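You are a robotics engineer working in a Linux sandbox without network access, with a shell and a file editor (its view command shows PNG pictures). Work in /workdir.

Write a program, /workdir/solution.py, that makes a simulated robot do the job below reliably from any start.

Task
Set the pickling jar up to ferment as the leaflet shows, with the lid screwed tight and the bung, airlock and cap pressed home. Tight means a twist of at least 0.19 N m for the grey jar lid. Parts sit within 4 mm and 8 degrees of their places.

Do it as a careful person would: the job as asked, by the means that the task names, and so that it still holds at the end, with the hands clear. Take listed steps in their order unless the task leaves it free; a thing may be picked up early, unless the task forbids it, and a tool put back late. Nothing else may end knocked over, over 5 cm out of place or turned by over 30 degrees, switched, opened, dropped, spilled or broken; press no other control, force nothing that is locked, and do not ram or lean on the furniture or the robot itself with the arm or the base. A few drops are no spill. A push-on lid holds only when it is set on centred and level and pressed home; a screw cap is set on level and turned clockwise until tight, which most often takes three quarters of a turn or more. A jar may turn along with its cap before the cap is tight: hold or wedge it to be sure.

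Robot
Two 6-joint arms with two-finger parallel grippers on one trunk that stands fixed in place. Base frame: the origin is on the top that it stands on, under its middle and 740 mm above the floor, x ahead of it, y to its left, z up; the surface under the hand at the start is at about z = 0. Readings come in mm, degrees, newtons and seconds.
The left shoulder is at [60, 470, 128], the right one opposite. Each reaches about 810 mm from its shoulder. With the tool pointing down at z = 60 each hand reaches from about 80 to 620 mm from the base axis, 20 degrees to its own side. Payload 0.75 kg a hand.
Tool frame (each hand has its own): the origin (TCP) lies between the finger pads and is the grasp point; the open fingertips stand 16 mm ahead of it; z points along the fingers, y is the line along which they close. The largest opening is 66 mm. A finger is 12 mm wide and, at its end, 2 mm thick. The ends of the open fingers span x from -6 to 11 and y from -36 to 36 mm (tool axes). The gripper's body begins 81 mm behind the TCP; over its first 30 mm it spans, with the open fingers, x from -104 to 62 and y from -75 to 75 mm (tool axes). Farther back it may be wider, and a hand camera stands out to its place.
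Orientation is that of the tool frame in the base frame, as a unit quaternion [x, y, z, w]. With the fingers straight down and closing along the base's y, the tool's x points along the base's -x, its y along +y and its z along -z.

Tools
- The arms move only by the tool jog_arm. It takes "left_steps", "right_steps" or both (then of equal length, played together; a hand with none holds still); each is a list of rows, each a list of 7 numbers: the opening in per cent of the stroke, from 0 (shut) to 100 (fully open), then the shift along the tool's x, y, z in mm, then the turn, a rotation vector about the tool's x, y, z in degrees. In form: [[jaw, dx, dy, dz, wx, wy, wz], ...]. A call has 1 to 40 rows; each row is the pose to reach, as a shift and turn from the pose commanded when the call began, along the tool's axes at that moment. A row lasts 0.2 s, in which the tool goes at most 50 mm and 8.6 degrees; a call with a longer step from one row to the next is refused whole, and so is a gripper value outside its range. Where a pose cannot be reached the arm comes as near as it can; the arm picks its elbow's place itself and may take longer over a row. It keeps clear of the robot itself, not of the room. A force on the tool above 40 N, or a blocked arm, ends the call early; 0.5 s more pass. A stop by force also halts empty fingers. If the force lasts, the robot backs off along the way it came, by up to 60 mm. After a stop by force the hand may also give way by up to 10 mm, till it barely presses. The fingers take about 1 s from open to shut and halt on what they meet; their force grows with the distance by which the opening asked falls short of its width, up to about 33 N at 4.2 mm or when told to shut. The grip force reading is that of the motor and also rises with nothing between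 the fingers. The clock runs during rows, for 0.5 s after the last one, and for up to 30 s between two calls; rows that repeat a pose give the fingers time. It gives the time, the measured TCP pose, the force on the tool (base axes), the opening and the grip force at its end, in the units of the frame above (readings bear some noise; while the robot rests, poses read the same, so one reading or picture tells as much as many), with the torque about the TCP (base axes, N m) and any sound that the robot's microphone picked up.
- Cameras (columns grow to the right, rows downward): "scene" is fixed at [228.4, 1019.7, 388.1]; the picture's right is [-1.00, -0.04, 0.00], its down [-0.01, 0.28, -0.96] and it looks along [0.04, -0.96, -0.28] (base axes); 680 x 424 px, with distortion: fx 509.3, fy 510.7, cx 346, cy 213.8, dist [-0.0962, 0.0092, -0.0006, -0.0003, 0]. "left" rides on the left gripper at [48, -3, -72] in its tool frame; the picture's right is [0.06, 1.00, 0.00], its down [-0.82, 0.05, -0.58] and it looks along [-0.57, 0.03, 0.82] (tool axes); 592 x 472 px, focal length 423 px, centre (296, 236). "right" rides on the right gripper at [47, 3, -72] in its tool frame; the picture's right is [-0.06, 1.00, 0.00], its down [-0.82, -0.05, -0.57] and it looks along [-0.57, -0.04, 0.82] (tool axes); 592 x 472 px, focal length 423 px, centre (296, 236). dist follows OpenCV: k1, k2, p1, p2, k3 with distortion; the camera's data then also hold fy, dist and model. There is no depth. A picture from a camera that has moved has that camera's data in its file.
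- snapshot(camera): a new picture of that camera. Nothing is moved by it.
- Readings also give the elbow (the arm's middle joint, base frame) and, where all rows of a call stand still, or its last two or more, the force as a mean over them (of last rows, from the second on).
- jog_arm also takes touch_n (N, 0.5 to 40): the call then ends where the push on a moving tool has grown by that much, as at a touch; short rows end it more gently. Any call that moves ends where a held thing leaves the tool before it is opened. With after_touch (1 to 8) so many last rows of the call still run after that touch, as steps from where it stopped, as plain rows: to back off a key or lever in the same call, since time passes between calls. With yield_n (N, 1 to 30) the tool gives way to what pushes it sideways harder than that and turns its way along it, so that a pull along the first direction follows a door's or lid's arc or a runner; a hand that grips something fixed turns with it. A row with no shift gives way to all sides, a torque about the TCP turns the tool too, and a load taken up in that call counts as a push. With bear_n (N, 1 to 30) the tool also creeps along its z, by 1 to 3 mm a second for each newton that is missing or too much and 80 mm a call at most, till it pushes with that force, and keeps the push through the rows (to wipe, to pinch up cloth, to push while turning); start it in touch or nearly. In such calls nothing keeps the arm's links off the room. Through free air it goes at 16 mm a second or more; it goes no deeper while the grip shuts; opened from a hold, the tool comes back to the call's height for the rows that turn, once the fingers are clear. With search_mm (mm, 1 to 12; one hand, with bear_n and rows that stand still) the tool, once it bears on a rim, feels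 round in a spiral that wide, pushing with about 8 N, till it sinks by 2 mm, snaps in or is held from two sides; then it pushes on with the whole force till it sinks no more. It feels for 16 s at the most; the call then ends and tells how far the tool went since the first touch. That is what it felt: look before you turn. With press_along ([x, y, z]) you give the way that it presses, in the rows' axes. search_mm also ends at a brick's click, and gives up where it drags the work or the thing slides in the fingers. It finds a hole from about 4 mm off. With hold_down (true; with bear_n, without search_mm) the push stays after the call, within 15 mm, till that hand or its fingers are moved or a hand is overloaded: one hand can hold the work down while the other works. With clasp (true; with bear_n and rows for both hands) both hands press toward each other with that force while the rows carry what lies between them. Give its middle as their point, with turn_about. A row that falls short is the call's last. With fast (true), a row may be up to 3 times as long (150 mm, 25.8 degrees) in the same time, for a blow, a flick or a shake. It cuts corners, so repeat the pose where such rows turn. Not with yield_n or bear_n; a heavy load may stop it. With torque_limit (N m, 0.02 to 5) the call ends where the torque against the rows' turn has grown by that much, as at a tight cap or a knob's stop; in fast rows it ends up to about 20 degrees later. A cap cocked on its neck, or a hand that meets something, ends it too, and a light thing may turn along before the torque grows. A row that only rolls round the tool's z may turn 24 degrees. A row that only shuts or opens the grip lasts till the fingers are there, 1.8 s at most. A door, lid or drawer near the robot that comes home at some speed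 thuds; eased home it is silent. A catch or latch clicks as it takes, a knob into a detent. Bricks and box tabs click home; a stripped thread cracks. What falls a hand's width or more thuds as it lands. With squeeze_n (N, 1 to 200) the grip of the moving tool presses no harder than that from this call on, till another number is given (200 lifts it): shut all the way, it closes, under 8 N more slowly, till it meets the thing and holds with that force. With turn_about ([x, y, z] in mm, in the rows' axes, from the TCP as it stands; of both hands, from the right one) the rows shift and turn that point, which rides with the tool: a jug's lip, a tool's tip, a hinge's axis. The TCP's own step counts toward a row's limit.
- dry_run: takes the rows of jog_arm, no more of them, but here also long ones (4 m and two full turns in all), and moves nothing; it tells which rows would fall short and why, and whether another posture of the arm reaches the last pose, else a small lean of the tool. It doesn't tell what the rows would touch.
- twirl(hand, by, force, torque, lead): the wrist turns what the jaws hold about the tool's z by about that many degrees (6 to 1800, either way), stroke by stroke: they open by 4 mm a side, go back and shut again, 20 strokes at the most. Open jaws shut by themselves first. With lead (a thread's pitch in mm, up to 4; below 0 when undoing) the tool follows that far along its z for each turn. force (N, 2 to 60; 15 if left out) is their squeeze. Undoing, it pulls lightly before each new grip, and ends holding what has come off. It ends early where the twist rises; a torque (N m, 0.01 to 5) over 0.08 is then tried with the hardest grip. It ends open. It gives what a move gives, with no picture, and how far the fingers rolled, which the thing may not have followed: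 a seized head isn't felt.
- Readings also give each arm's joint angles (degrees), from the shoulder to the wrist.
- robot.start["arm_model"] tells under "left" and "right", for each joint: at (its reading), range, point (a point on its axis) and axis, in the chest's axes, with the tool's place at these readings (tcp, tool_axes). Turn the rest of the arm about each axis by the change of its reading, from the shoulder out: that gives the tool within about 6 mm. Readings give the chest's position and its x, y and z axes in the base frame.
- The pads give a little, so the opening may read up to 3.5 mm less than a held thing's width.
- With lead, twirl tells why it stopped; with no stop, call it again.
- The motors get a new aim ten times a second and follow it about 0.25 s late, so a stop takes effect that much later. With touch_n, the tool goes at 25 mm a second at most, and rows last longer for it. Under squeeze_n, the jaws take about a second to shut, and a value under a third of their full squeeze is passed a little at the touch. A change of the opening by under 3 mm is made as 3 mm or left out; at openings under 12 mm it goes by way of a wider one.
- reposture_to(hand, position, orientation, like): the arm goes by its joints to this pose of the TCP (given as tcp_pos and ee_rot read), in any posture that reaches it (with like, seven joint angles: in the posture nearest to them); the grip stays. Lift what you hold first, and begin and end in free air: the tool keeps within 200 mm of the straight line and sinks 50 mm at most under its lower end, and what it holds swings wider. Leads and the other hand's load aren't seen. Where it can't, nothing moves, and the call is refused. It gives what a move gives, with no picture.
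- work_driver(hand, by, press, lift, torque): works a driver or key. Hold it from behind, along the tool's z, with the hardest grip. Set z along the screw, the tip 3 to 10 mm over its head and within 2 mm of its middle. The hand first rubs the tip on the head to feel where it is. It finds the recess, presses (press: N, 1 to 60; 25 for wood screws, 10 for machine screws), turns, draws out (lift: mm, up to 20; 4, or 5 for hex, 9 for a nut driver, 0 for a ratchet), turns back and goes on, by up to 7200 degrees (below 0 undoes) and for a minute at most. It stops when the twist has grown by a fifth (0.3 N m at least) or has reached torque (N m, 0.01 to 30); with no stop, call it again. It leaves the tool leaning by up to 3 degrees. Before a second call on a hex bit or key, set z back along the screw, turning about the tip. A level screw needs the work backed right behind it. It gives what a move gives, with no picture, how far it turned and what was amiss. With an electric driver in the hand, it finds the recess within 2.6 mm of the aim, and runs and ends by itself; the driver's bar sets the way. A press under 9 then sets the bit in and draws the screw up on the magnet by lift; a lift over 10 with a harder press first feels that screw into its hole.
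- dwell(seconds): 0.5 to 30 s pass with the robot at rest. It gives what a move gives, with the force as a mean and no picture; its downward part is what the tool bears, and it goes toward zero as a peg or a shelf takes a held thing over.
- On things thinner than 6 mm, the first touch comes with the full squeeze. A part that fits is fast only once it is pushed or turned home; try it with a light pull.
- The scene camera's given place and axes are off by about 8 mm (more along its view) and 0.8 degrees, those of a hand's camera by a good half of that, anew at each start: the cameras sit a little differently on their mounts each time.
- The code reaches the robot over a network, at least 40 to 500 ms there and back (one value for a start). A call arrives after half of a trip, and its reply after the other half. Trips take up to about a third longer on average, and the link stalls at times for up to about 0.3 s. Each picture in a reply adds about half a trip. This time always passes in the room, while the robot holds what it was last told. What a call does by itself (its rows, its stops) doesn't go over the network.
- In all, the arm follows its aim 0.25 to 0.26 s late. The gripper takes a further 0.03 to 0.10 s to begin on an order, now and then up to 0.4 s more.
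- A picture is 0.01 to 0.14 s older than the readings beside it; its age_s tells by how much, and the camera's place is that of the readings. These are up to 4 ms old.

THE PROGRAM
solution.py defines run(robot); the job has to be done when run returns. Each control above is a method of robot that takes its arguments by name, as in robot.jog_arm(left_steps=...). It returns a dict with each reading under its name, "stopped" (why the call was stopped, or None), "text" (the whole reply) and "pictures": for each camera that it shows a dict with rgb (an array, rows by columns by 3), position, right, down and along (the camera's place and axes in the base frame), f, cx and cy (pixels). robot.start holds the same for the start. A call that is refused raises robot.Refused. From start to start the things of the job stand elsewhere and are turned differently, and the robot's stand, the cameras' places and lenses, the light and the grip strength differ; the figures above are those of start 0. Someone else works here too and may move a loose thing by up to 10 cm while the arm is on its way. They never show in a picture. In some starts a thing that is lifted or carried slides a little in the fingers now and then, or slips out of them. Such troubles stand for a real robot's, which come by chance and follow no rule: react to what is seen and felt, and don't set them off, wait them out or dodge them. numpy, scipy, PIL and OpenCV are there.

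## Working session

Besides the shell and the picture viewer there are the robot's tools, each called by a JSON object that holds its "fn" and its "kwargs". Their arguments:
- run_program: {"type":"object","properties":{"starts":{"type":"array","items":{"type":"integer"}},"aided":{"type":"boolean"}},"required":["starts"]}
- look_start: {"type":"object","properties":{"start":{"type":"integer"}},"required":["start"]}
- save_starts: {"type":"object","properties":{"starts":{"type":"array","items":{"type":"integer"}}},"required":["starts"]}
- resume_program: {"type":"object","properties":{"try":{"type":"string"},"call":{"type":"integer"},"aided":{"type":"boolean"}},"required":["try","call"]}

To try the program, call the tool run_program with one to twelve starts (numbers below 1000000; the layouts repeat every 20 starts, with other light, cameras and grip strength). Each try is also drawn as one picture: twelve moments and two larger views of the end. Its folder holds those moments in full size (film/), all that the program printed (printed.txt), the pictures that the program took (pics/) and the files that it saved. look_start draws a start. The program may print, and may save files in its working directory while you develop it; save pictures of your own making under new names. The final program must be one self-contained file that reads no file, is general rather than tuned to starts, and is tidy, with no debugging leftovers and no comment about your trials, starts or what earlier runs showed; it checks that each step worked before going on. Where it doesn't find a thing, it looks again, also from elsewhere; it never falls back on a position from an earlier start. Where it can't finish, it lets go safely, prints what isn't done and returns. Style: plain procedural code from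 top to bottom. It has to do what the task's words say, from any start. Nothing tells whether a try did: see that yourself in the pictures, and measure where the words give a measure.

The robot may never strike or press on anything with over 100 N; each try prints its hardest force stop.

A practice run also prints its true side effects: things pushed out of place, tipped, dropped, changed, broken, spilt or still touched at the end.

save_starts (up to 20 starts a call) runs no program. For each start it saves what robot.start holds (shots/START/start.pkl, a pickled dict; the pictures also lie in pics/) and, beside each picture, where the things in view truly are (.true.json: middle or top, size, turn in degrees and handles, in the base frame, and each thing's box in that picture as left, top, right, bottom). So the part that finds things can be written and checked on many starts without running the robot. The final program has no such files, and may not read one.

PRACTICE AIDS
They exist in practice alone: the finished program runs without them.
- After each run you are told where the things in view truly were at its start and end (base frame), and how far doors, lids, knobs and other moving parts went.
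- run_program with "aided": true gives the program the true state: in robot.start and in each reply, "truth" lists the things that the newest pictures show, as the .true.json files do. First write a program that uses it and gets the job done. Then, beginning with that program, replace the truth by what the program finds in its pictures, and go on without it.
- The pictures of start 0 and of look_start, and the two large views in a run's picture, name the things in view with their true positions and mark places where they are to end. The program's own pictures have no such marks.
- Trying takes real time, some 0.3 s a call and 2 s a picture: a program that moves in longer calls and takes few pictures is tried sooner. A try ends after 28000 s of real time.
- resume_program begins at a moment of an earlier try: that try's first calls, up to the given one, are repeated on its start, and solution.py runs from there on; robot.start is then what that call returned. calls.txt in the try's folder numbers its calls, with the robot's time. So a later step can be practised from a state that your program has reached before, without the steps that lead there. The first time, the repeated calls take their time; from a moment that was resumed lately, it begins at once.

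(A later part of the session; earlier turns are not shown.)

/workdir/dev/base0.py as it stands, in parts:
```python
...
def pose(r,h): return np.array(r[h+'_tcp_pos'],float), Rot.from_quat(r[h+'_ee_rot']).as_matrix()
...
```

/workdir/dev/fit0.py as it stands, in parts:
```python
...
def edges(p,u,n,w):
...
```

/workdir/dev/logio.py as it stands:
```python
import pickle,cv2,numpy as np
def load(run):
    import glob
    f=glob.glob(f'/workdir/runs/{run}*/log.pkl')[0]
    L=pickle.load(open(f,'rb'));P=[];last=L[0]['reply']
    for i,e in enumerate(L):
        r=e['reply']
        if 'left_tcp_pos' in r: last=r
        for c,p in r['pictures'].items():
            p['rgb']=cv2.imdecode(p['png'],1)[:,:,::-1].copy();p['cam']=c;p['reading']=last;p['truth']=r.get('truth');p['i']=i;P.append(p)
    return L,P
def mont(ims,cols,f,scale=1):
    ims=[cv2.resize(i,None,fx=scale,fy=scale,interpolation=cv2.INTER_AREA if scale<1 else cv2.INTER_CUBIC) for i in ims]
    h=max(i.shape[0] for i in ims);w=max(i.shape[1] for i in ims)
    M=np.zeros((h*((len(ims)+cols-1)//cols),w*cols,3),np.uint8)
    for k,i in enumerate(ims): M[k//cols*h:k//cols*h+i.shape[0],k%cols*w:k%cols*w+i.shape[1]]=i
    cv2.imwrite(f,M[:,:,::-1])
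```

View /workdir/tmp/a.png

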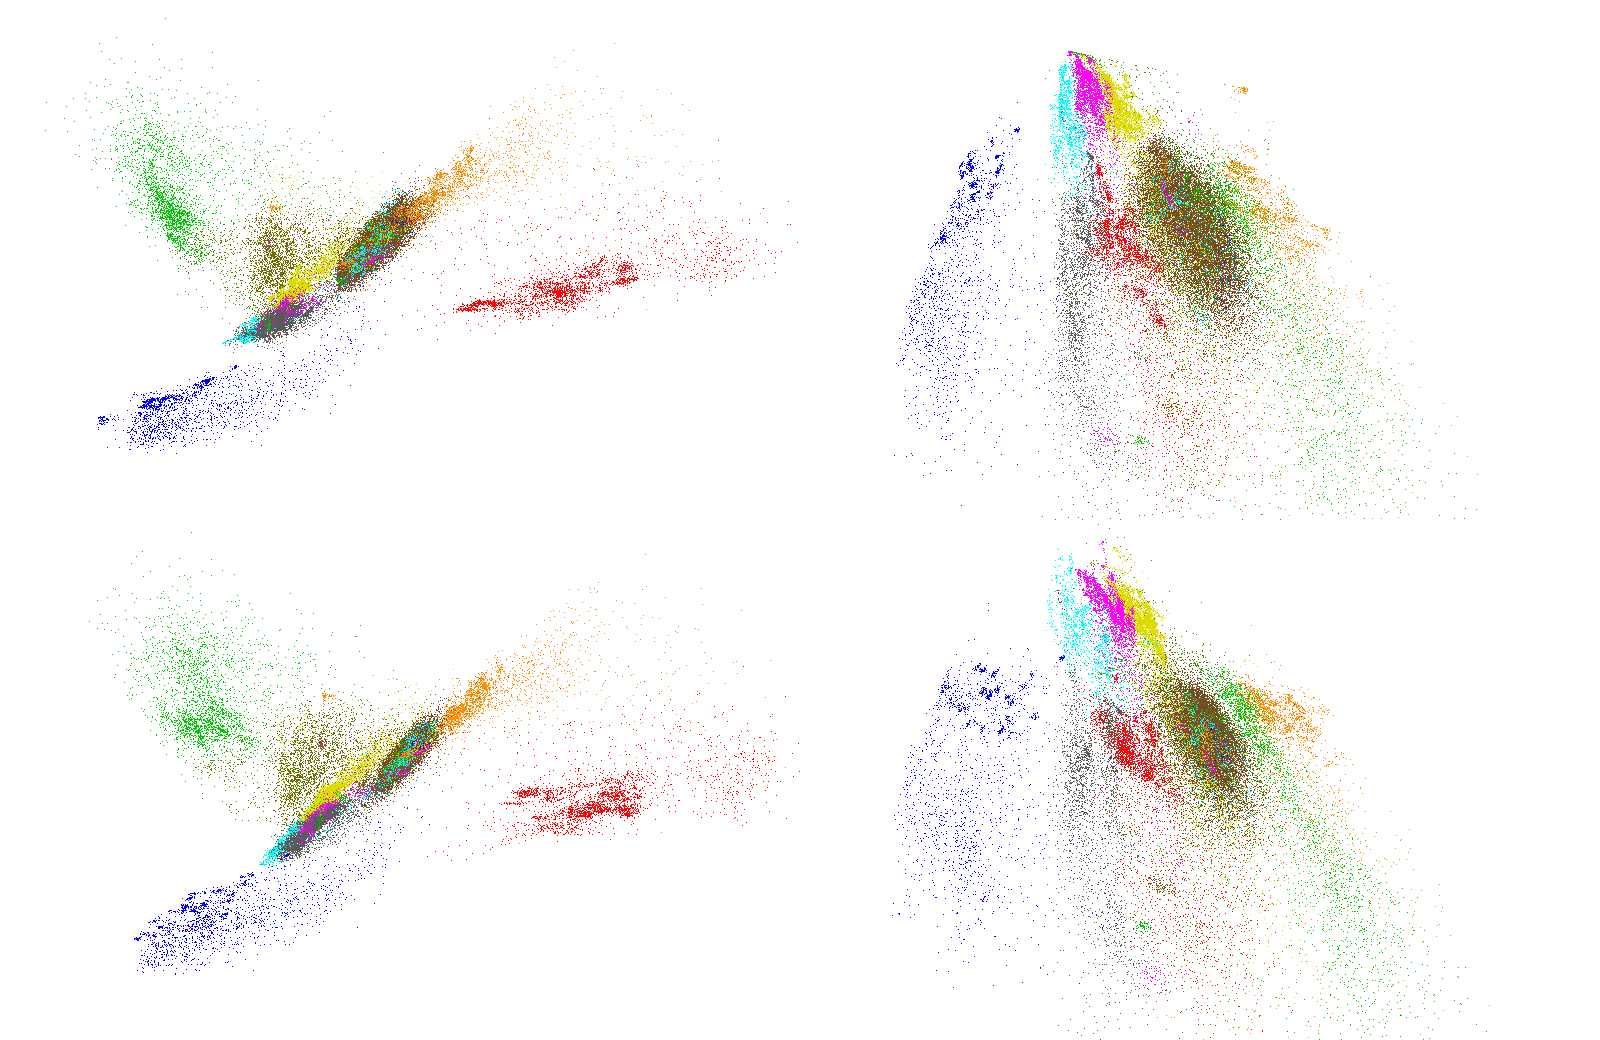

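```bash
mkdir -p /workdir/src; cd /workdir/src; cat > a_geometry.py <<'E'
"""Set up the pickle fermenter.

The parts go on in the leaflet's order: press plate, two weights, lid, collar,
bung, airlock, float and cap.  All of them are solids of revolution, so they
are found by fitting their outlines to the pictures of the hand cameras.  The
same sightings calibrate the arms.  Lengths are in mm, angles in degrees.
"""
import cv2
import numpy as np
from scipy.spatial.transform import Rotation

# ------------------------------------------------------------------ geometry

UP = np.array([0.0, 0.0, 1.0])


def unit(v):
    return v / np.maximum(np.linalg.norm(v, axis=-1, keepdims=True), 1e-9)


def size(v):
    return np.linalg.norm(v, axis=-1)


def ramp(x, low, high):
    return np.clip((x - low) / (high - low), 0, 1)


def rotation(vector):
    return cv2.Rodrigues(np.radians(np.asarray(vector, float)))[0]


def rotation_vector(matrix):
    return Rotation.from_matrix(matrix).as_rotvec(degrees=True)


def spin(axis, angle):
    """Rotations about one coordinate axis, for any array of angles."""
    c, s = np.cos(np.radians(angle)), np.sin(np.radians(angle))
    i, j = (axis + 1) % 3, (axis + 2) % 3
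    matrix = np.zeros(np.shape(c) + (3, 3))
    matrix[..., axis, axis] = 1
    matrix[..., i, i] = matrix[..., j, j] = c
    matrix[..., j, i], matrix[..., i, j] = s, -s
    return matrix


def heading(yaw):
    return spin(2, yaw)[..., 0]


def bearing(v):
    return np.degrees(np.arctan2(v[..., 1], v[..., 0]))


def angle_between(a, b):
    return np.degrees(np.arctan2(size(np.cross(a, b)), np.sum(a * b, -1)))


def across(axis):
    """Two unit vectors at right angles to the axis and to each other."""
    first = unit(np.cross(axis, UP if abs(axis[2]) < 0.7 else [1.0, 0.0, 0.0]))
    return np.array([first, np.cross(axis, first)])


def least_squares(residuals, x, spread, rounds):
    """Robust Gauss-Newton fit with a zero-mean prior; returns x and its covariance.

    residuals(x) gives one row for each measurement, in units of its noise.
    """
    x = np.array(x, float)
    prior = np.diag(np.asarray(spread, float) ** -2)
    for _ in range(rounds):
        r = residuals(x)
        weight = np.repeat(1 / (1 + np.sum(r * r, 1) / 6), r.shape[1])
        slopes = np.array([(residuals(x + d) - r).ravel() / 1e-3 for d in 1e-3 * np.eye(len(x))])
        covariance = np.linalg.inv((slopes * weight) @ slopes.T + prior)
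        x -= covariance @ (slopes @ (weight * r.ravel()) + prior @ x)
    return x, covariance


# ---------------------------------------------------------------------- arms

HANDS = ("left", "right")
OTHER = {"left": "right", "right": "left"}
SIDE = {"left": 1, "right": -1}
SHOULDER = {h: np.array([60.0, 470.0 * SIDE[h], 128.0]) for h in HANDS}
JOINT_AXIS = (2, 1, 1, 2, 1, 2)
LINK = np.array([[0, 0, 0], [59.55, 0, 300], [0, 0, 200], [0, 0, 100], [0, 0, 104.8], [0, 0, 95]])
UPPER_ARM, FOREARM, HAND_LENGTH = float(size(LINK[1])), 300.0, 199.8
ELBOW_BEND = np.degrees(np.arctan2(LINK[1, 0], LINK[1, 2]))
CAMERA_PLACE = {h: np.array([47.4, -2.9 * SIDE[h], -72.0]) for h in HANDS}
CAMERA_TURN = {"left": rotation([-28.08, -26.45, 83.64]), "right": rotation([-26.87, -28.52, 90.21])}
FOCAL, CENTRE, WIDTH, HEIGHT = 423.1, np.array([295.5, 235.5]), 592, 472

# An arm's errors: six joint offsets, the sag of shoulder, elbow and wrist, a shift
# of the whole arm, and the camera's shift and turn on its mount.
ERROR_SPREAD = np.array([1, 1, 1.5, 2.5, 2.5, 2.5, 0.7, 0.7, 0.7, 6, 6, 3, 1, 1, 1, 0.4, 0.4, 0.4])

errors = {}     # hand -> the errors as estimated so far
mount = {}      # hand -> the camera's place in the tool frame, as its fingers show it


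def chain(hand, q):
    """The joints' places followed by the TCP, and the frame after each joint."""
    points, frames, frame = [SHOULDER[hand] + 0 * q[..., :3]], [], np.eye(3)
    for j in range(6):
        frame = frame @ spin(JOINT_AXIS[j], q[..., j])
        frames.append(frame)
        points.append(points[-1] + frame @ LINK[j])
    return points, frames


def nominal_pose(hand, q):
    points, frames = chain(hand, q)
    return points[-1], frames[-1]


def nominal_joints(hand, place, frame):
    """Inverse kinematics, elbow up; beyond its reach the arm is stretched."""
    wrist = place - HAND_LENGTH * frame[..., 2] - SHOULDER[hand]
    span = np.clip(size(wrist), 50, UPPER_ARM + FOREARM - 1e-6)
    elbow = np.arccos((span ** 2 - UPPER_ARM ** 2 - FOREARM ** 2) / (2 * UPPER_ARM * FOREARM))
    lean = np.arctan2(size(wrist[..., :2]), wrist[..., 2])
    lean = lean - np.arccos((span ** 2 + UPPER_ARM ** 2 - FOREARM ** 2) / (2 * span * UPPER_ARM))
    q1, q2, q3 = bearing(wrist), np.degrees(lean) - ELBOW_BEND, np.degrees(elbow) + ELBOW_BEND
    m = np.swapaxes(spin(2, q1) @ spin(1, q2 + q3), -1, -2) @ frame
    q5 = np.degrees(np.arccos(np.clip(m[..., 2, 2], -1, 1)))
    q6 = np.degrees(np.arctan2(m[..., 2, 1], -m[..., 2, 0]))
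    return np.stack([q1, q2, q3, bearing(m[..., 2]), q5, q6], -1)


def true_joints(q, error):
    """The angles at which the joints truly stand when they read q."""
    upper, fore = np.sin(np.radians(q[..., 1] + ELBOW_BEND)), np.sin(np.radians(q[..., 1] + q[..., 2]))
    tool = np.sin(np.radians(q[..., 1] + q[..., 2] + q[..., 4]))
    true = q + error[:6]
    true[..., 1] += error[6] * (upper + 0.6 * fore + 0.15 * tool)
    true[..., 2] += error[7] * (fore + 0.25 * tool)
    true[..., 4] += error[8] * tool
    return true


def tool_pose(hand, q, error=None):
    error = errors[hand] if error is None else error
    place, frame = nominal_pose(hand, true_joints(q, error))
    return place + error[9:12], frame


def camera_pose(hand, q, error=None):
    error = errors[hand] if error is None else error
    place, frame = tool_pose(hand, q, error)
    return place + frame @ (mount[hand] + error[12:15]), frame @ (rotation(error[15:]) @ CAMERA_TURN[hand])


def joints_for(hand, place, frame):
    """The joint readings at which the tool truly has this pose."""
    true = nominal_joints(hand, place - errors[hand][9:12], frame)
    q = 2 * true - true_joints(true, errors[hand])
    return q + true - true_joints(q, errors[hand])


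def tool_frame(yaw, tilt):
    """Fingers down, leaning by tilt toward yaw; the camera looks toward yaw."""
    return spin(2, yaw) @ spin(1, 180.0 - np.asarray(tilt))


E
cat > b_vision.py <<'E'
# -------------------------------------------------------------------- shapes

# Each kind: its colour, its closed (radius, height) profile, the corners that show
# as rings and the pairs of corners that show as straight walls.
SHAPES = {
    "jar": ("olive", [(0, 86), (57, 86), (57, 19), (59.7, 19), (59.7, 0), (0, 0)], [3, 4], [(1, 2), (3, 4)]),
    "plate": ("pale", [(0, 36), (4.4, 36), (6.4, 33), (6.4, 3.8), (37.6, 3.8), (37.6, 0), (0, 0)],
              [2, 3, 4], [(2, 3)]),
    "weight": ("pale", [(9, 15), (22.9, 15), (23.8, 13.8), (23.8, 0), (7.2, 0), (7.2, 13)], [2, 3, 5], [(2, 3)]),
    "lid": ("grey", [(11, 50), (21.2, 50), (21.9, 49.1), (21.9, 19.8), (47.7, 19.4), (47.7, 0), (44, 0), (44, 16),
                     (10.3, 16), (10.3, 48.8)], [2, 3, 4, 5, 9], [(2, 3), (4, 5)]),
    "collar": ("green", [(24.5, 16), (28, 16), (28.7, 14.8), (28.7, 0), (23, 0), (23, 14.3)], [2, 3, 4, 5], [(2, 3)]),
    "bung": ("orange", [(6.5, 24), (14.2, 24), (14.85, 23.1), (14.85, 12.4), (9.5, 12.4), (9.5, 2.5), (7.5, 0), (5, 0),
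                        (5, 22.4)], [2, 3, 8], [(2, 3), (4, 5)]),
    "airlock": ("clear", [(0, 74), (18, 74), (18, 18), (4.6, 18), (4.6, 2), (3, 0), (0, 0)], [1, 2, 4],
                [(1, 2), (3, 4)]),
    "float": ("blue", [(0, 34), (10, 34), (10.9, 33), (10.9, 0), (0, 0)], [2, 3], [(2, 3)]),
    "cap": ("red", [(0, 16.3), (20, 16.3), (21.8, 14.4), (21.8, 0), (18.3, 0), (18.3, 13), (0, 13)], [2, 3], [(2, 3)]),
    "block": ("tan", [(0, 30), (34, 30), (34, 0), (0, 0)], [], []),
}
TALL = {kind: max(z for _, z in shape[1]) for kind, shape in SHAPES.items()}
RADIUS = {kind: max(r for r, _ in shape[1]) for kind, shape in SHAPES.items()}
PROFILE = {kind: np.array(shape[1], float) - [0, TALL[kind] / 2] for kind, shape in SHAPES.items()}

# The edges of a finger as its camera sees them: outer root, two corners of the tip, inner root.
FINGER_EDGE = np.array([[20.6, 22.0, -40.0], [7.6, 0.5, 16.4], [-1.8, 0.0, 15.0], [-25.3, 6.3, -50.0]])


def section(kind):
    """The profile as a picture of the inside, five cells to the mm."""
    cells = np.zeros((700, 350), np.uint8)
    cv2.fillPoly(cells, [np.round((PROFILE[kind] + [0, 70]) * 5).astype(np.int32)], 1)
    return cv2.erode(cells, np.ones((3, 3), np.uint8), borderType=cv2.BORDER_REPLICATE) > 0


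SECTION = {kind: section(kind) for kind in SHAPES}
RAY_STEPS = np.r_[1.0, np.arange(2, 40, 1.5), np.arange(40, 240, 4)]


def new_thing(kind, at, axis=UP, level=None):
    """A thing by its middle and axis.  level is how well its height is known."""
    return {"kind": kind, "at": np.array(at, float), "axis": np.array(axis, float), "level": (at[2], level or 0.3)}


def hidden(points, eye, things):
    """Which of the points lie behind any of the things, seen from the eye."""
    rays = points[:, None] + unit(eye - points)[:, None] * RAY_STEPS[:, None]
    covered = np.zeros(len(points), bool)
    for thing in things:
        near = size(np.cross(thing["at"] - eye, unit(points - eye))) < RADIUS[thing["kind"]] + TALL[thing["kind"]] / 2
        offsets = rays[near] - thing["at"]
        z = offsets @ thing["axis"]
        r = np.sqrt(np.maximum(np.sum(offsets ** 2, -1) - z * z, 0))
        rows, columns = np.clip((z + 70) * 5, 0, 699).astype(int), np.minimum(r * 5, 349).astype(int)
        covered[near] |= SECTION[thing["kind"]][rows, columns].any(1)
    return covered


def outline(thing, eye):
    """Points on the thing's rings and walls, from its middle, with their tangents."""
    kind, axis = thing["kind"], thing["axis"]
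    profile, view = PROFILE[kind], eye - thing["at"]
    toward = view - (view @ axis) * axis
    first, second = unit(toward), np.cross(axis, unit(toward))
    scale = FOCAL / size(view)
    points, tangents = [], []
    for r, z in profile[SHAPES[kind][2]]:
        count = int(np.clip(1.5 * r * scale, 16, 90))
        phase = (np.arange(count)[:, None] + 0.5) * 2 * np.pi / count
        spokes = np.cos(phase) * first + np.sin(phase) * second
        points.append(r * spokes + z * axis)
        tangents.append(np.cross(axis, spokes))
    for i, j in SHAPES[kind][3]:
        lean = profile[i, 0] / size(toward)
        count = int(np.clip(abs(profile[i, 1] - profile[j, 1]) * scale * size(toward) / size(view) / 4, 2, 24))
        heights = np.linspace(profile[i, 1], profile[j, 1], 2 * count + 1)[1::2, None]
        for side in (1, -1) if lean < 0.95 else ():
            spoke = lean * first + side * np.sqrt(1 - lean * lean) * second
            points.append(profile[i, 0] * spoke + heights * axis)
            tangents.append(np.tile(axis, (count, 1)))
    return np.concatenate(points), np.concatenate(tangents)


# ------------------------------------------------------------------ pictures

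def project(camera, points):
    local = (points - camera[0]) @ camera[1]
    return CENTRE + FOCAL * local[..., :2] / np.maximum(local[..., 2:], 1.0)


def ray(camera, pixel):
    return unit(camera[1] @ np.r_[(pixel - CENTRE) / FOCAL, 1.0])


def sample(image, pixels, outside=0):
    """The image's values at pixels of shape (rows, columns, 2)."""
    grid = np.clip(pixels, -9, 999).astype(np.float32)
    return cv2.remap(image, grid[..., 0], grid[..., 1], cv2.INTER_LINEAR, borderValue=outside)


def finger_pixels(hand, opening, place):
    """The corners of both fingers in the picture of a camera at this place on the tool."""
    corners = np.array([(FINGER_EDGE + [0, opening / 2, 0]) * [1, side, 1] for side in (-1, 1)])
    return project((place, CAMERA_TURN[hand]), corners)


def clear_of_fingers(hand, opening):
    mask = np.zeros((HEIGHT, WIDTH), np.uint8)
    for side, corners in zip((-1, 1), finger_pixels(hand, opening, mount[hand])):
        edge = CENTRE[0] + side * 900
        polygon = np.vstack([corners, [edge, 900], [edge, corners[0, 1] - 15], corners[0] - [0, 15]])
        cv2.fillPoly(mask, [np.round(polygon).astype(np.int32)], 1)
    mask[[0, -1]] = mask[:, [0, -1]] = 1
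    return (cv2.dilate(mask, np.ones((9, 9), np.uint8)) == 0).astype(np.float32)


def colour_maps(image, clear):
    """How much each pixel looks like each colour, judged against the table's wood."""
    logs = np.log(image + 4)
    a, b, light = logs[..., 0] - logs[..., 1], logs[..., 1] - logs[..., 2], logs.mean(2)
    wood = (a > 0.22) & (a < 0.6) & (abs(b - a - 0.07) < 0.15) & (light > 3.6) & (clear > 0)
    base = [np.median(c[wood]) for c in (a, b, light)] if wood.sum() > 8000 else (0.38, 0.45, 4.55)
    a, b, light = a - base[0], b - base[1], light - base[2]
    warm, green = a + b, b - a
    neutral = ramp(-warm, 0.25, 0.45) * ramp(warm, -1.3, -1.0) * ramp(-abs(green), -0.28, -0.18)
    maps = {
        "wood": ramp(-abs(warm + 0.25 * light), -0.35, -0.25) * ramp(-abs(green), -0.14, -0.09),
        "red": ramp(-green, 0.3, 0.55),
        "orange": ramp(warm + 0.4 * light, 0.18, 0.36) * ramp(-abs(green), -0.4, -0.25),
        "green": ramp(green, 0.4, 0.65) * ramp(-a, 0.25, 0.45),
        "blue": ramp(-warm, 0.95, 1.25) * ramp(-b, 0.4, 0.6),
        "olive": ramp(green, 0.08, 0.18) * ramp(-a, 0.08, 0.2),
        "tan": ramp(green, 0.06, 0.12) * ramp(-green, -0.4, -0.3) * ramp(warm, -0.5, -0.35) * ramp(light, -0.5, -0.2),
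        "grey": neutral * ramp(-light, -0.5, -0.25),
        "pale": neutral * ramp(light, -0.3, 0.1),
        "clear": neutral * ramp(light, -0.6, -0.2) * ramp(-warm, 0.4, 0.6),
        "neutral": neutral,
    }
    return {name: (values * clear).astype(np.float32) for name, values in maps.items()}


def new_picture(hand, q, opening, rgb):
    image = cv2.GaussianBlur(rgb.astype(np.float32), (0, 0), 0.7)
    clear = clear_of_fingers(hand, opening)
    return {"hand": hand, "q": q, "image": image, "clear": clear, "colours": colour_maps(image, clear)}


def camera_of(picture):
    return camera_pose(picture["hand"], picture["q"])


def find_edges(image, pixels, normals, reach):
    """The strongest edge near each pixel along its normal: offset and strength (0 to 1)."""
    steps = np.arange(-reach - 1, reach + 1.01, 0.5)
    line = pixels[:, None] + normals[:, None] * steps[:, None]
    tangents = (normals[:, ::-1] * [-1, 1])[:, None]
    values = sum(sample(image, line + k * tangents) for k in (-1, 0, 1)) / 3
    slope = size(values[:, 2:] - values[:, :-2])
    peaks = (slope[:, 1:-1] >= slope[:, :-2]) & (slope[:, 1:-1] > slope[:, 2:])
    score = slope[:, 1:-1] * peaks * np.exp(-0.75 * (steps[2:-2] / reach) ** 2)
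    rows, best = np.arange(len(pixels)), score.argmax(1) + 1
    before, peak, after = (slope[rows, best + k] for k in (-1, 0, 1))
    offset = steps[best + 1] + np.clip(0.25 * (before - after) / np.minimum(before - 2 * peak + after, -1e-6), -1, 1)
    contrast = 8 * peak / np.sqrt(values[rows, best + 1].mean(1) + 8)
    return offset, ramp(contrast, 1.5, 8) * (score.max(1) > 0)


def measure_mount(hand, images, opening):
    """Find the camera's place on the tool from the dark fingers in its pictures."""
    image = np.sort([rgb.max(2) for rgb in images], 0)[-2].astype(np.float32)
    image = cv2.GaussianBlur(np.minimum(image, 130), (0, 0), 1.0)
    parts = np.array([[0, t] for t in np.linspace(0.72, 0.97, 12)] + [[1, t] for t in np.linspace(0.2, 0.8, 8)]
                     + [[2, t] for t in np.linspace(0.03, 0.6, 16)])
    edge, along = parts[:, 0].astype(int), parts[:, 1:]

    def edge_pixels(shift):
        corners = finger_pixels(hand, opening, CAMERA_PLACE[hand] + shift)
        tangents = unit(corners[:, edge + 1] - corners[:, edge])
        outward = tangents[..., ::-1] * [1, -1] * np.array([1, -1])[:, None, None]
        return (corners[:, edge] * (1 - along) + corners[:, edge + 1] * along).reshape(-1, 2), outward.reshape(-1, 2)

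    def contrast(shift):
        pixels, outward = edge_pixels(shift)
        return np.diff(sample(image, pixels[:, None] + outward[:, None] * [[-6], [6]], 60)).sum()

    grid = np.stack(np.meshgrid(*[np.arange(-12, 12.1, 1.5)] * 3), -1).reshape(-1, 3)
    shift = max(grid, key=contrast)
    for reach in (8, 4, 2):
        pixels, outward = edge_pixels(shift)
        offset, strength = find_edges(np.dstack([image] * 3), pixels, outward, reach)
        target, weight = pixels + outward * offset[:, None], strength * 4 / reach
        shift, _ = least_squares(
            lambda x: (np.sum((edge_pixels(x)[0] - target) * outward, 1) * weight)[:, None], shift, [5, 5, 5], 3)
    mount[hand] = CAMERA_PLACE[hand] + shift


def silhouette(thing, camera):
    phase = np.linspace(0, 2 * np.pi, 21)
    spokes = np.c_[np.cos(phase), np.sin(phase)] @ across(thing["axis"])
    profile = PROFILE[thing["kind"]]
    rings = thing["at"] + profile[:, :1, None] * spokes + profile[:, 1:, None] * thing["axis"]
    rings = np.round(np.clip(project(camera, rings), -3000, 3000)).astype(np.int32)
    following = np.roll(rings, -1, 0)
    mask = np.zeros((HEIGHT, WIDTH), np.uint8)
    for face in np.stack([rings[:, :-1], rings[:, 1:], following[:, 1:], following[:, :-1]], 2).reshape(-1, 4, 2):
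        cv2.fillConvexPoly(mask, face, 1)
    return mask


def match_colour(picture, thing, reach, clear=None):
    """Slide the thing's silhouette over its colour: the best score and the pixel of its middle."""
    camera = camera_of(picture)
    clear = picture["clear"] if clear is None else clear
    inside = silhouette(thing, camera)
    middle = project(camera, thing["at"])
    if inside.sum() < 60:
        return 0.0, middle
    grown = cv2.dilate(inside, np.ones((13, 13), np.uint8))
    band = grown - cv2.dilate(inside, np.ones((3, 3), np.uint8))
    x, y, w, h = cv2.boundingRect(grown)
    colour = picture["colours"][SHAPES[thing["kind"]][0]] * clear

    def total(image, mask):
        window = np.pad(image, reach)[y:y + h + 2 * reach, x:x + w + 2 * reach]
        return cv2.matchTemplate(window, mask[y:y + h, x:x + w].astype(np.float32), cv2.TM_CCORR)

    score = (total(colour, inside) / np.maximum(total(clear, inside), 0.4 * inside.sum())
             - total(colour, band) / np.maximum(total(clear, band), 0.3 * band.sum() + 1))
    _, best, _, place = cv2.minMaxLoc(score)
    return best, middle + place - reach


def fit_outline(picture, thing, others, play=(6, 6, 6), lean=0.01, reaches=(5, 3, 2, 1.5)):
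    """Move a thing until its outline lies on the picture's edges.

    play is how far it may be off across and along the view, lean how far its axis may be.
    The result tells the share of the outline in view, and the share of that on an edge.
    """
    camera = camera_of(picture)
    view = unit(thing["at"] - camera[0])
    shifts, leans = np.vstack([across(view), view]), across(thing["axis"])
    x, fit = np.zeros(5), dict(thing, shown=0.0, support=0.0)
    for reach in reaches:
        turn = rotation(x[3:] @ leans)
        fit.update(at=thing["at"] + x[:3] @ shifts, axis=turn @ thing["axis"])
        offsets, tangents = outline(fit, camera[0])
        facing = ~hidden(fit["at"] + offsets, camera[0], [fit])
        pixels = project(camera, fit["at"] + offsets)
        used = facing & (sample(picture["clear"], pixels[None])[0] > 0.9)
        used[used] = ~hidden(fit["at"] + offsets[used], camera[0], others)
        if used.sum() < 12:
            return dict(thing, shown=0.0, support=0.0)
        offsets, pixels = offsets[used], pixels[used]
        normals = unit(project(camera, fit["at"] + offsets + 0.1 * tangents[used]) - pixels)[:, ::-1] * [-1, 1]
        offset, strength = find_edges(picture["image"], pixels, normals, reach)
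        target, upright = pixels + normals * offset[:, None], offsets @ turn

        def misses(y):
            points = thing["at"] + y[:3] @ shifts + upright @ rotation(y[3:] @ leans).T
            return np.sum((project(camera, points) - target) * normals, 1)

        weight = np.sqrt(strength) * 5 / reach
        x, covariance = least_squares(lambda y: (misses(y) * weight)[:, None], x, [*play, lean, lean], 3)
    near = abs(misses(x)) < 1 + FOCAL * 0.15 / size(thing["at"] - camera[0])
    fit.update(at=thing["at"] + x[:3] @ shifts, axis=rotation(x[3:] @ leans) @ thing["axis"],
               covariance=6 * shifts.T @ covariance[:3, :3] @ shifts, shown=used.sum() / facing.sum(),
               support=np.mean(near * ramp(strength, 0, 0.4)))
    return fit


E
cat > c_world.py <<'E'
# ----------------------------------------------------------------- the table

things = {}     # name -> thing, for all that stands still
sightings = []  # where the cameras saw things
leaflet = {}    # middle of the leaflet's foot line, and the way in which it leans

LEAFLET_HALF, LEAFLET_DEPTH, LEAFLET_TOP, LEAFLET_SLOPE = 210, 193, 265, 1.75
POLE_FOOT = np.zeros(2)


def on_table(point):
    bases = min(size(point[:2] - SHOULDER[h][:2]) for h in HANDS)
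    return -60 < point[0] < 760 and abs(point[1]) < 620 and bases > 90 and size(point[:2] - POLE_FOOT) > 55


def resting_poses(kind, fallen):
    """The ways in which a part can rest on the table: axis and height of its middle."""
    lying = [(heading(yaw), RADIUS[kind]) for yaw in range(0, 360, 15)]
    if kind == "airlock":
        return lying + ([(-UP, TALL[kind] / 2)] if fallen else [])
    poses = [(UP, TALL[kind] / 2)]
    if fallen:
        poses += [(-UP, TALL[kind] / 2)] + (lying if kind in ("float", "bung", "weight", "cap") else [])
    return poses


def drop_to(camera, pixel, height):
    way = ray(camera, pixel)
    return camera[0] + way * (height - camera[0][2]) / min(way[2], -0.05)


def examine(picture, thing, reach, others=(), **freedom):
    """Look for a thing within reach pixels of where it is thought to be."""
    camera = camera_of(picture)
    for window in (reach, 5) if reach > 12 else (reach,):
        score, pixel = match_colour(picture, thing, window)
        thing = dict(thing, at=drop_to(camera, pixel, thing["at"][2]))
    if score < 0.3 or thing["kind"] == "block":
        return dict(thing, score=score, shown=0.0, support=0.0)
    distance = size(thing["at"] - camera[0])
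    freedom = {"play": (5, 5, 0.04 * distance), "lean": 5 if abs(thing["axis"][2]) < 0.5 else 0.01, **freedom}
    return dict(fit_outline(picture, thing, others, **freedom), score=score)


def convincing(fit):
    return fit["score"] > 0.45 and fit["shown"] > 0.45 and fit["support"] > (0.4 if fit["kind"] == "jar" else 0.5)


def search(picture, kind, fallen=False):
    """All things of one kind that the picture shows on the table."""
    camera = camera_of(picture)
    blobs = (cv2.GaussianBlur(picture["colours"][SHAPES[kind][0]], (0, 0), 1.5) > 0.5).astype(np.uint8)
    count, labels, stats, _ = cv2.connectedComponentsWithStats(blobs)
    found = []
    for label in 1 + np.argsort(-stats[1:, 4])[:10]:
        if stats[label, 4] < 60:
            break
        hull = cv2.convexHull(cv2.findNonZero((labels == label).astype(np.uint8)))
        moments = cv2.moments(hull)
        pixel = np.array([moments["m10"], moments["m01"]]) / max(moments["m00"], 1)
        at = drop_to(camera, pixel, TALL[kind] / 2)
        radius = FOCAL * RADIUS[kind] / size(at - camera[0])
        area = np.pi * radius ** 2 * max(1, TALL[kind] / RADIUS[kind] / 2)
        if not on_table(at) or not 0.25 < moments["m00"] / area < 4 or behind_leaflet(at, camera[0]):
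            continue
        guesses = [new_thing(kind, drop_to(camera, pixel, z), axis) for axis, z in resting_poses(kind, fallen)]
        if len(guesses) > 3:
            guesses.sort(key=lambda guess: -match_colour(picture, guess, 6)[0])
            guesses = guesses[:3] + [dict(guesses[0], axis=-guesses[0]["axis"])]
        fits = [examine(picture, guess, int(0.7 * radius) + 6) for guess in guesses]
        found.append(max(fits, key=merit))
    return [fit for fit in found if convincing(fit) or (kind == "block" and fit["score"] > 0.55)]


def merit(fit):
    return fit["score"] * (0.2 + fit["support"]) * (0.5 + fit["shown"])


def record(picture, fit, thing):
    """Keep a fitted outline as a sighting of the thing."""
    eye, frame = camera_of(picture)
    seen = (fit["at"] - eye) @ frame
    lateral = 0.25 + 0.001 * size(seen)
    covariance = frame.T @ fit["covariance"] @ frame + lateral ** 2 * np.eye(3) + 0.015 ** 2 * np.outer(seen, seen)
    sightings.append({"hand": picture["hand"], "q": picture["q"], "thing": thing, "seen": seen,
                      "weight": np.linalg.cholesky(np.linalg.inv(covariance)).T})


def adjust(rounds=2):
    """Fit both arms' errors and the places of the things to all sightings."""
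    marks = list({id(s["thing"]): s["thing"] for s in sightings}.values())
    index = {id(mark): i for i, mark in enumerate(marks)}
    start = np.array([[*mark["at"][:2], mark["level"][0]] for mark in marks])
    groups = []
    for k, hand in enumerate(HANDS):
        own = [s for s in sightings if s["hand"] == hand]
        if own:
            groups.append((k, hand, [index[id(s["thing"])] for s in own],
                           *(np.array([s[key] for s in own]) for key in ("q", "seen", "weight"))))
    count, cameras = len(ERROR_SPREAD), {}

    def residuals(x):
        places, rows = start + x[2 * count:].reshape(-1, 3), []
        for k, hand, which, q, seen, weight in groups:
            error = x[k * count:(k + 1) * count]
            key = (hand, error.tobytes())
            if key not in cameras:
                cameras[key] = camera_pose(hand, q, error)
            eye, frame = cameras[key]
            rows.append(np.einsum("nij,nj->ni", weight, np.einsum("ni,nij->nj", places[which] - eye, frame) - seen))
        return np.concatenate(rows)

    if marks:
        x = np.r_[errors["left"], errors["right"], (np.array([mark["at"] for mark in marks]) - start).ravel()]
        spread = np.r_[ERROR_SPREAD, ERROR_SPREAD, np.ravel([[50, 50, mark["level"][1]] for mark in marks])]
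        x, _ = least_squares(residuals, x, spread, rounds)
        errors.update(left=x[:count], right=x[count:2 * count])
        for mark, place in zip(marks, start + x[2 * count:].reshape(-1, 3)):
            mark["at"] = place
        return residuals(x)


def leaflet_coordinates(points):
    """Distance behind the leaflet's foot line, distance along it, and height."""
    return (points - leaflet["foot"]) @ spin(2, leaflet["yaw"])


def leaflet_gap(points):
    if not leaflet:
        return np.full(points.shape[:-1], 999.0)
    back, along, height = np.moveaxis(leaflet_coordinates(points), -1, 0)
    face = (height - LEAFLET_SLOPE * back) / np.hypot(1, LEAFLET_SLOPE)
    return np.max([face, abs(along) - LEAFLET_HALF, height - LEAFLET_TOP, back - LEAFLET_DEPTH], 0)


def behind_leaflet(point, eye):
    return leaflet_gap(np.linspace(point, eye, 30)).min() < -5


def find_leaflet(pictures):
    """Place the leaning board so that it covers paper and is bordered by wood."""
    back, along = (g.ravel() for g in np.meshgrid([5, 15, 40, 80], np.linspace(-198, 198, 12)))
    paper = np.c_[back, along, back * LEAFLET_SLOPE]
    front = [[-10, y, 0] for y in np.linspace(-200, 200, 24)]
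    border = np.array(front + [[x, y, 0] for x in np.linspace(0, 60, 8) for y in (-225, 225)])

    def scores(poses):
        frames, feet = spin(2, poses[:, 2]), np.c_[poses[:, :2], 0 * poses[:, 0]]
        total = np.zeros(len(poses))
        for picture in pictures:
            camera, colours = camera_of(picture), picture["colours"]
            for points, sign in ((paper, 1), (border, -1)):
                pixels = project(camera, feet[:, None] + points @ np.swapaxes(frames, 1, 2))
                total += sign * sample(colours["neutral"] - colours["wood"], pixels).mean(1)
                total -= sample(colours["wood" if sign > 0 else "neutral"], pixels).mean(1)
        return total

    best = np.array([530.0, 0.0, 0.0])
    for steps in ([np.arange(-150, 120, 15), np.arange(-560, 561, 35), np.arange(-21, 22, 6)],
                  [np.arange(-16, 17, 4), np.arange(-40, 41, 8), np.arange(-6, 7, 1.5)]):
        poses = best + np.stack(np.meshgrid(*steps), -1).reshape(-1, 3)
        best = poses[scores(poses).argmax()]
    leaflet.update(foot=np.r_[best[:2], 0.0], yaw=best[2])


NAMES = {"jar": ["jar"], "plate": ["plate"], "weight": ["first weight", "second weight"], "lid": ["lid"],
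         "collar": ["collar"], "bung": ["bung"], "airlock": ["airlock"], "float": ["float"], "cap": ["cap"],
         "block": ["block"]}


def settle_on_table(fit):
    """The thing that a fitted outline stands for, resting on the table."""
    axis = fit["axis"]
    axis = unit(axis * [1, 1, 0]) if abs(axis[2]) < 0.5 else UP * np.sign(axis[2])
    return new_thing(fit["kind"], [*fit["at"][:2], fit["level"][0]], axis)


def map_table(pictures):
    """Find the parts in the first pictures, and with them the arms' errors."""
    for gather in (60, 25):
        found = [(picture, fit) for picture in pictures for kind in NAMES for fit in search(picture, kind)]
        found.sort(key=lambda pair: -merit(pair[1]))
        things.clear()
        sightings.clear()
        for kind, names in NAMES.items():
            own = [pair for pair in found if pair[1]["kind"] == kind]
            for name in names:
                groups = [[b for b in own if size(a[1]["at"][:2] - b[1]["at"][:2]) < gather] for a in own]
                if groups:
                    group = max(groups, key=lambda g: sum(merit(fit) ** 2 for _, fit in g))
                    own = [pair for pair in own if all(pair is not member for member in group)]
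                    things[name] = settle_on_table(group[0][1])
                    for picture, fit in group if kind != "block" else ():
                        record(picture, fit, things[name])
        adjust(10)
        find_leaflet(pictures)


E
cd /workdir; cat > dev/lib.py <<'E'
import sys,glob,json,pickle,time,os
sys.path.insert(0,'/workdir/dev')
from logio import load,mont
for f in sorted(glob.glob('/workdir/src/[a-y]_*.py')): exec(compile(open(f).read(),f,'exec'),globals())
np.set_printoptions(precision=2,suppress=True,linewidth=200)
def readq(r,h):
    q=np.array(r[h+'_joint angles'])[[0,1,3,4,5,6]]*[-SIDE[h],1,1,-SIDE[h],1,-SIDE[h]]
    return nominal_joints(h,np.array(r[h+'_tcp_pos']),nominal_pose(h,q)[1])
def reset():
    for h in HANDS: errors[h]=np.zeros(len(ERROR_SPREAD));mount[h]=CAMERA_PLACE[h].copy()
    things.clear();sightings.clear();leaflet.clear()
def truth_of(start):
    out={}
    for f in glob.glob(f'/workdir/shots/{start%20}/pics/*.true.json'):
        d=json.load(open(f));d=d if isinstance(d,list) else d.get('things',d)
        for t in d: out[t['name'].split()[-1],tuple(np.round(t['centre'][:2]))]=t
    return list(out.values())
def draw(pic,ths,sc=1,others=()):
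    im=cv2.resize(pic['image'].astype(np.uint8),None,fx=sc,fy=sc,interpolation=cv2.INTER_CUBIC);cam=camera_of(pic)
    for c in cv2.findContours(pic['clear'].astype(np.uint8),cv2.RETR_LIST,cv2.CHAIN_APPROX_SIMPLE)[0]: cv2.polylines(im,[(c*sc).astype(np.int32)],True,(90,90,200))
    for t in ths:
        if t['kind']=='block' or ((t['at']-cam[0])@cam[1])[2]<20: continue
        o,_=outline(t,cam[0]);X=t['at']+o;X=X[~hidden(X,cam[0],[t,*others])]
        for u in project(cam,X): cv2.circle(im,tuple(int(z) for z in np.round((u+.5)*sc-.5)),0 if sc<1.5 else 1,(0,255,255),-1)
    return im
E
cat > dev/t_survey.py <<'E'
exec(open('/workdir/dev/lib.py').read())
for st in map(int,sys.argv[1:]):
    L,P=load(f'00{7 if st<30 and st!=28 else 8}_start{st}');P=P[3:15];reset();t0=time.time()
    for h in HANDS: measure_mount(h,[p['rgb'] for p in P if p['cam']==h],66)
    pics=[new_picture(p['cam'],readq(p['reading'],p['cam']),66,p['rgb']) for p in P]
    map_table(pics);r=adjust()
    T={(t['name'].split()[-1],tuple(np.round(np.array(t['centre'][:2])/8))):t for p in P+[dict(truth=L[0]['reply']['truth'])] for t in p['truth'] or []}.values()
    A=[];B=[];N=[];ex=''
    for n,t in things.items():
        c=[u for u in T if u['name'].endswith(t['kind'])]
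        if not c: continue
        u=min(c,key=lambda u:size(np.array(u['centre'][:2])-t['at'][:2]));A.append(t['at'][:2]);B.append(u['centre'][:2]);N.append(n)
        if n=='airlock': ex+=f" yaw {(bearing(t['axis'])-u['yaw']+90+180)%360-180:.0f}"
    A=np.array(A);B=np.array(B,float);ok=size(A-B)<30;a=A-A[ok].mean(0);b=B-B[ok].mean(0);th=np.degrees(np.arctan2((a[ok,0]*b[ok,1]-a[ok,1]*b[ok,0]).sum(),(a[ok]*b[ok]).sum()))
    e=size(a@spin(2,th)[:2,:2].T-b)
    lf=[u for u in T if u['name']=='leaflet'][0];lm=leaflet['foot']+96*heading(leaflet['yaw'])
    print(st,'miss',[n for ns in NAMES.values() for n in ns if n not in things],'n',len(sightings),'res',np.percentile(size(r),[50,90,100]).round(1),'off',(A-B)[ok].mean(0).round(0),'err',e.round(1),ex,'leaf',(lm[:2]-lf['centre'][:2]).round(0),round(leaflet['yaw']-lf['yaw']-90),f'{time.time()-t0:.0f}s')
    if len(sys.argv)==2:
        for h in HANDS: print(mount[h]-CAMERA_PLACE[h],errors[h])
        mont([draw(p,things.values()) for p in pics],4,'tmp/a.png',.8)
E
python3 dev/t_survey.py 36
```

```text
36 miss ['plate'] n 35 res [ 0.6  0.9 34.5] off [ 1. -6.] err [1.  1.5 1.7 1.6 2.3 0.3 2.4 0.9 2.3]  yaw 88 leaf [ -1. -40.] 0 12s
[-5.78 -5.97  3.08] [ 0.51 -0.04  0.12 -2.25 -2.09 -5.54 -0.32  0.04  0.09  1.18 -1.19 -0.66 -0.07 -0.54  0.06  0.18  0.18 -0.08]
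[ 4.98 -3.8  -6.68] [ 0.03 -0.03  0.15 -2.34  1.    0.92 -0.03  0.04  0.05 -1.19  1.2   0.08  0.03 -0.17 -0.02  0.04  0.01  0.05]
```

View /workdir/tmp/a.png

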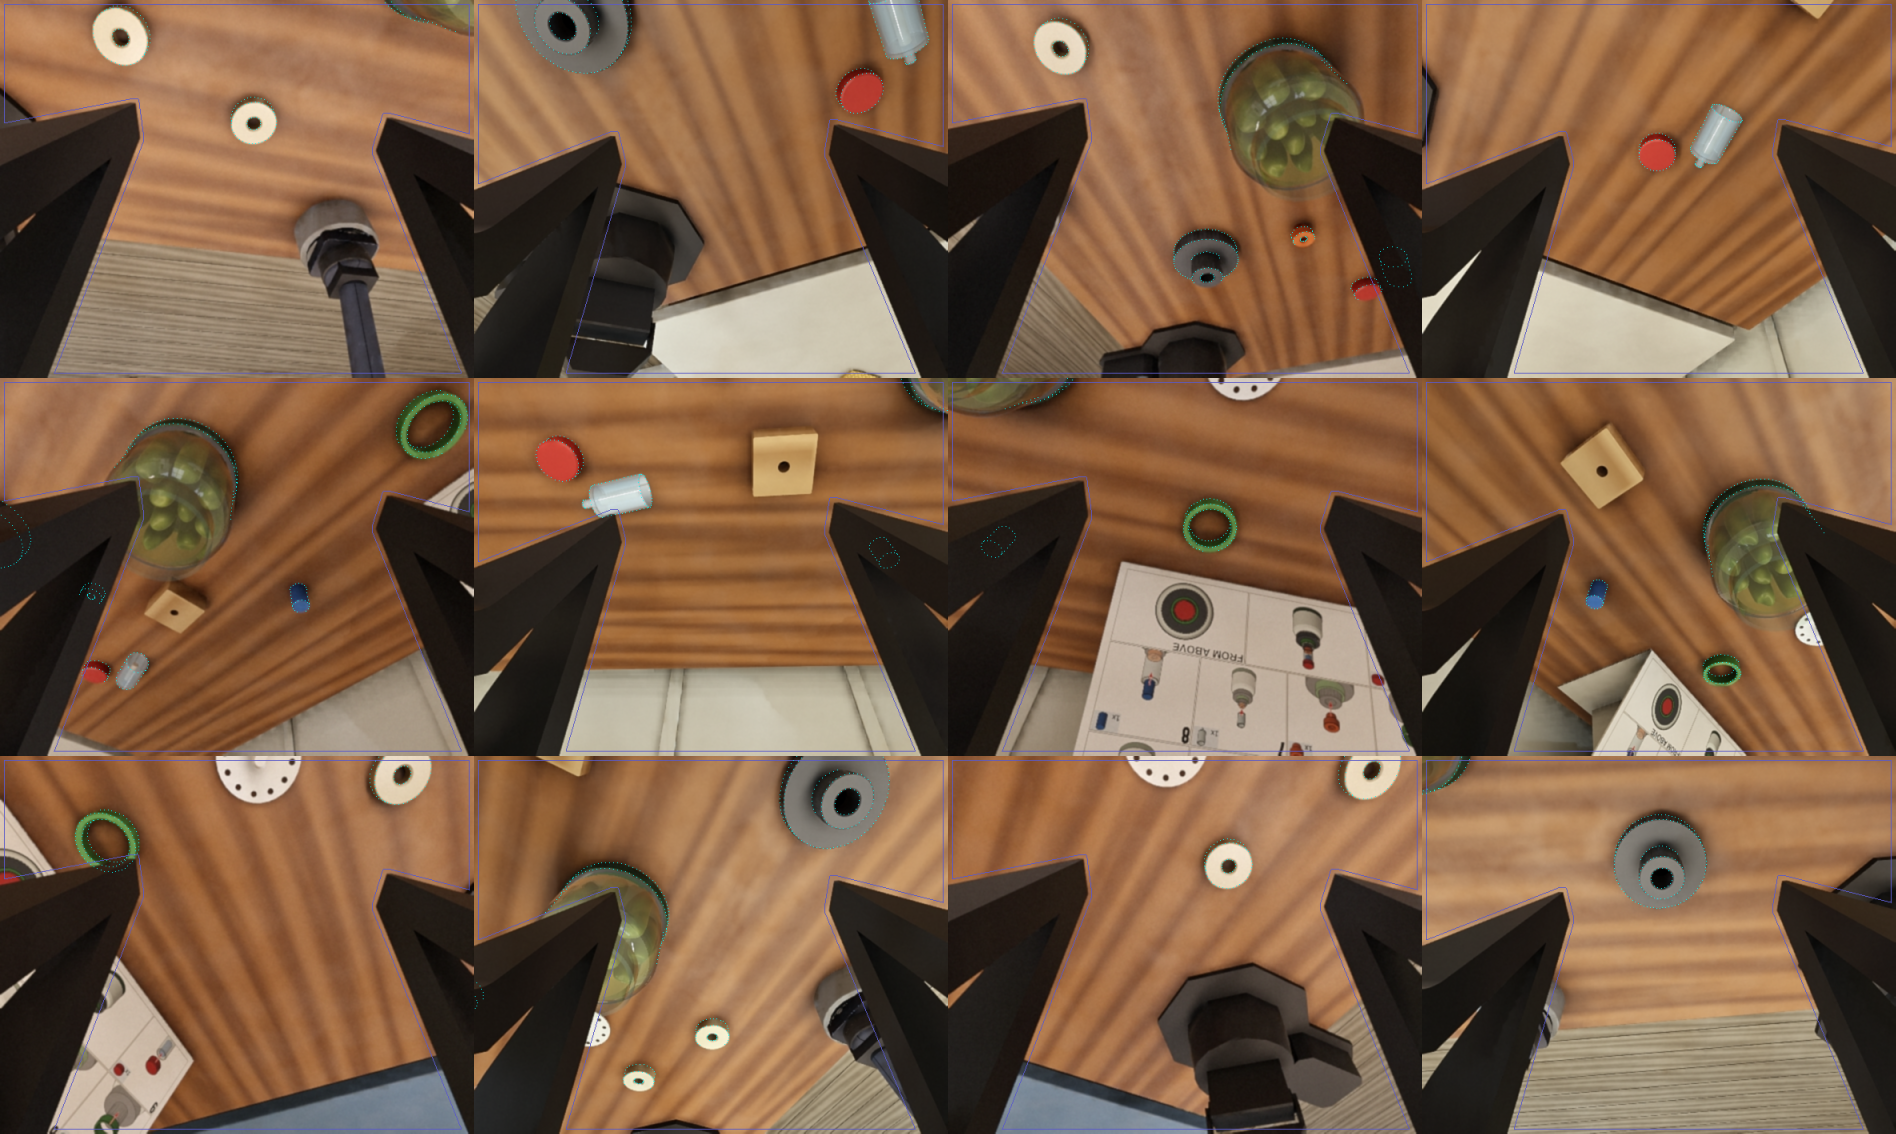

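```bash
cd /workdir; cat > dev/t_views.py <<'E'
exec(open('/workdir/dev/lib.py').read())
reset();rng=np.random.default_rng(int(sys.argv[1]))
G=np.array([[x,y,15] for x in range(0,641,25) for y in range(-480,481,25) if on_table(np.array([x,y,0])) and not(x>600 and y>50)],float)
ring=np.array([[0,0,0],[35,0,0],[-35,0,0],[0,35,0],[0,-35,0]]);clear={h:cv2.erode(clear_of_fingers(h,66),np.ones((15,15))) for h in HANDS}
def cover(v):
    out=[]
    for h in HANDS:
        s=SIDE[h];p=np.array([v[0],v[1]*s,v[2]]);R=tool_frame(v[3]*s,v[4]);q=joints_for(h,p,R)
        if size(p-199.8*R[:,2]-SHOULDER[h])>575 or abs(q[5])>160 or q[4]>115 or q[4]<40 or v[0]>400 or v[1]<160 or (p-110*R[:,2]-120*R[:,0])[1]*s<60 or v[0]<200: return None
        c=camera_pose(h,q);ok=sample(clear[h],project(c,G[:,None]+ring)).min(1)>.5;out.append(ok*ramp(-size(G-c[0]),-720,-480))
    return np.array(out)
def score(C):
    n=C.sum((0,1));return np.mean(1-np.exp(-1.3*n))+.15*np.mean((1-np.exp(-C[:,0].sum(0)))*(1-np.exp(-C[:,1].sum(0))))
V=np.array([[310,220,290,y,t] for y,t in zip((-170,-115,-60,-5,50,105),(-10,10,18,10,-5,-12))],float);C=np.array([cover(v) for v in V]);best=score(C)
for it in range(4000):
    i=rng.integers(6);v=V[i]+rng.normal(size=5)*[20,20,0,10,3];v=np.round(v/5)*5;c=cover(v)
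    if c is None or abs(v[4])>20: continue
    D=C.copy();D[i]=c;s=score(D)
    if s>best-.0003: best=s;C=D;V[i]=v
print(V,best,np.mean(C.sum((0,1))<.6),np.mean(C.sum((0,1))<1.5));print(np.array([joints_for('left',v[:3],tool_frame(*v[3:])) for v in V]).round())
print(G[C.sum((0,1))<.6][:,:2].T)
E
python3 dev/t_views.py 1 & python3 dev/t_views.py 2 > tmp/o2; wait; cat tmp/o2
```

```text
[[ 325.  195.  290. -185.  -15.]
 [ 260.  180.  290. -110.    0.]
 [ 395.  160.  290.  -80.   20.]
 [ 200.  160.  290.   10.   -5.]
 [ 255.  435.  290.  -20.  -10.]
 [ 400.  225.  290.  125.  -15.]] 0.9228856464632971 0.006382978723404255 0.28829787234042553
[[ -52.   -2.   82.   11.   90.  134.]
 [ -55.   -0.   78.   -0.  102.   55.]
 [ -37.   10.   67.  -14.   88.   42.]
 [ -63.   -2.   80.   -5.  103.  -74.]
 [ -12.  -23.  101.    2.  111.    9.]
 [ -33.    3.   75.   -6.   87. -159.]]
[[ 150.  625.  625.  625.  625.  625.]
 [-480. -180. -155. -130. -105.  -80.]]
[[ 320.  200.  290. -185.  -15.]
 [ 265.  185.  290. -110.   -0.]
 [ 365.  175.  290.  -65.   -0.]
 [ 235.  335.  290.   -5.  -10.]
 [ 200.  270.  290.   20.   -5.]
 [ 305.  160.  290.  110.  -15.]] 0.9313262925687597 0.0010638297872340426 0.22659574468085106
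[[ -52.   -3.   83.   11.   90.  134.]
 [ -54.   -0.   79.   -0.  102.   56.]
 [ -44.   16.   57.   -0.  107.   21.]
 [ -33.  -19.   99.   -5.  110.  -30.]
 [ -51.  -20.   98.   -5.  103.  -72.]
 [ -49.   -2.   81.   -5.   86. -159.]]
[[ 150.]
 [-480.]]
```

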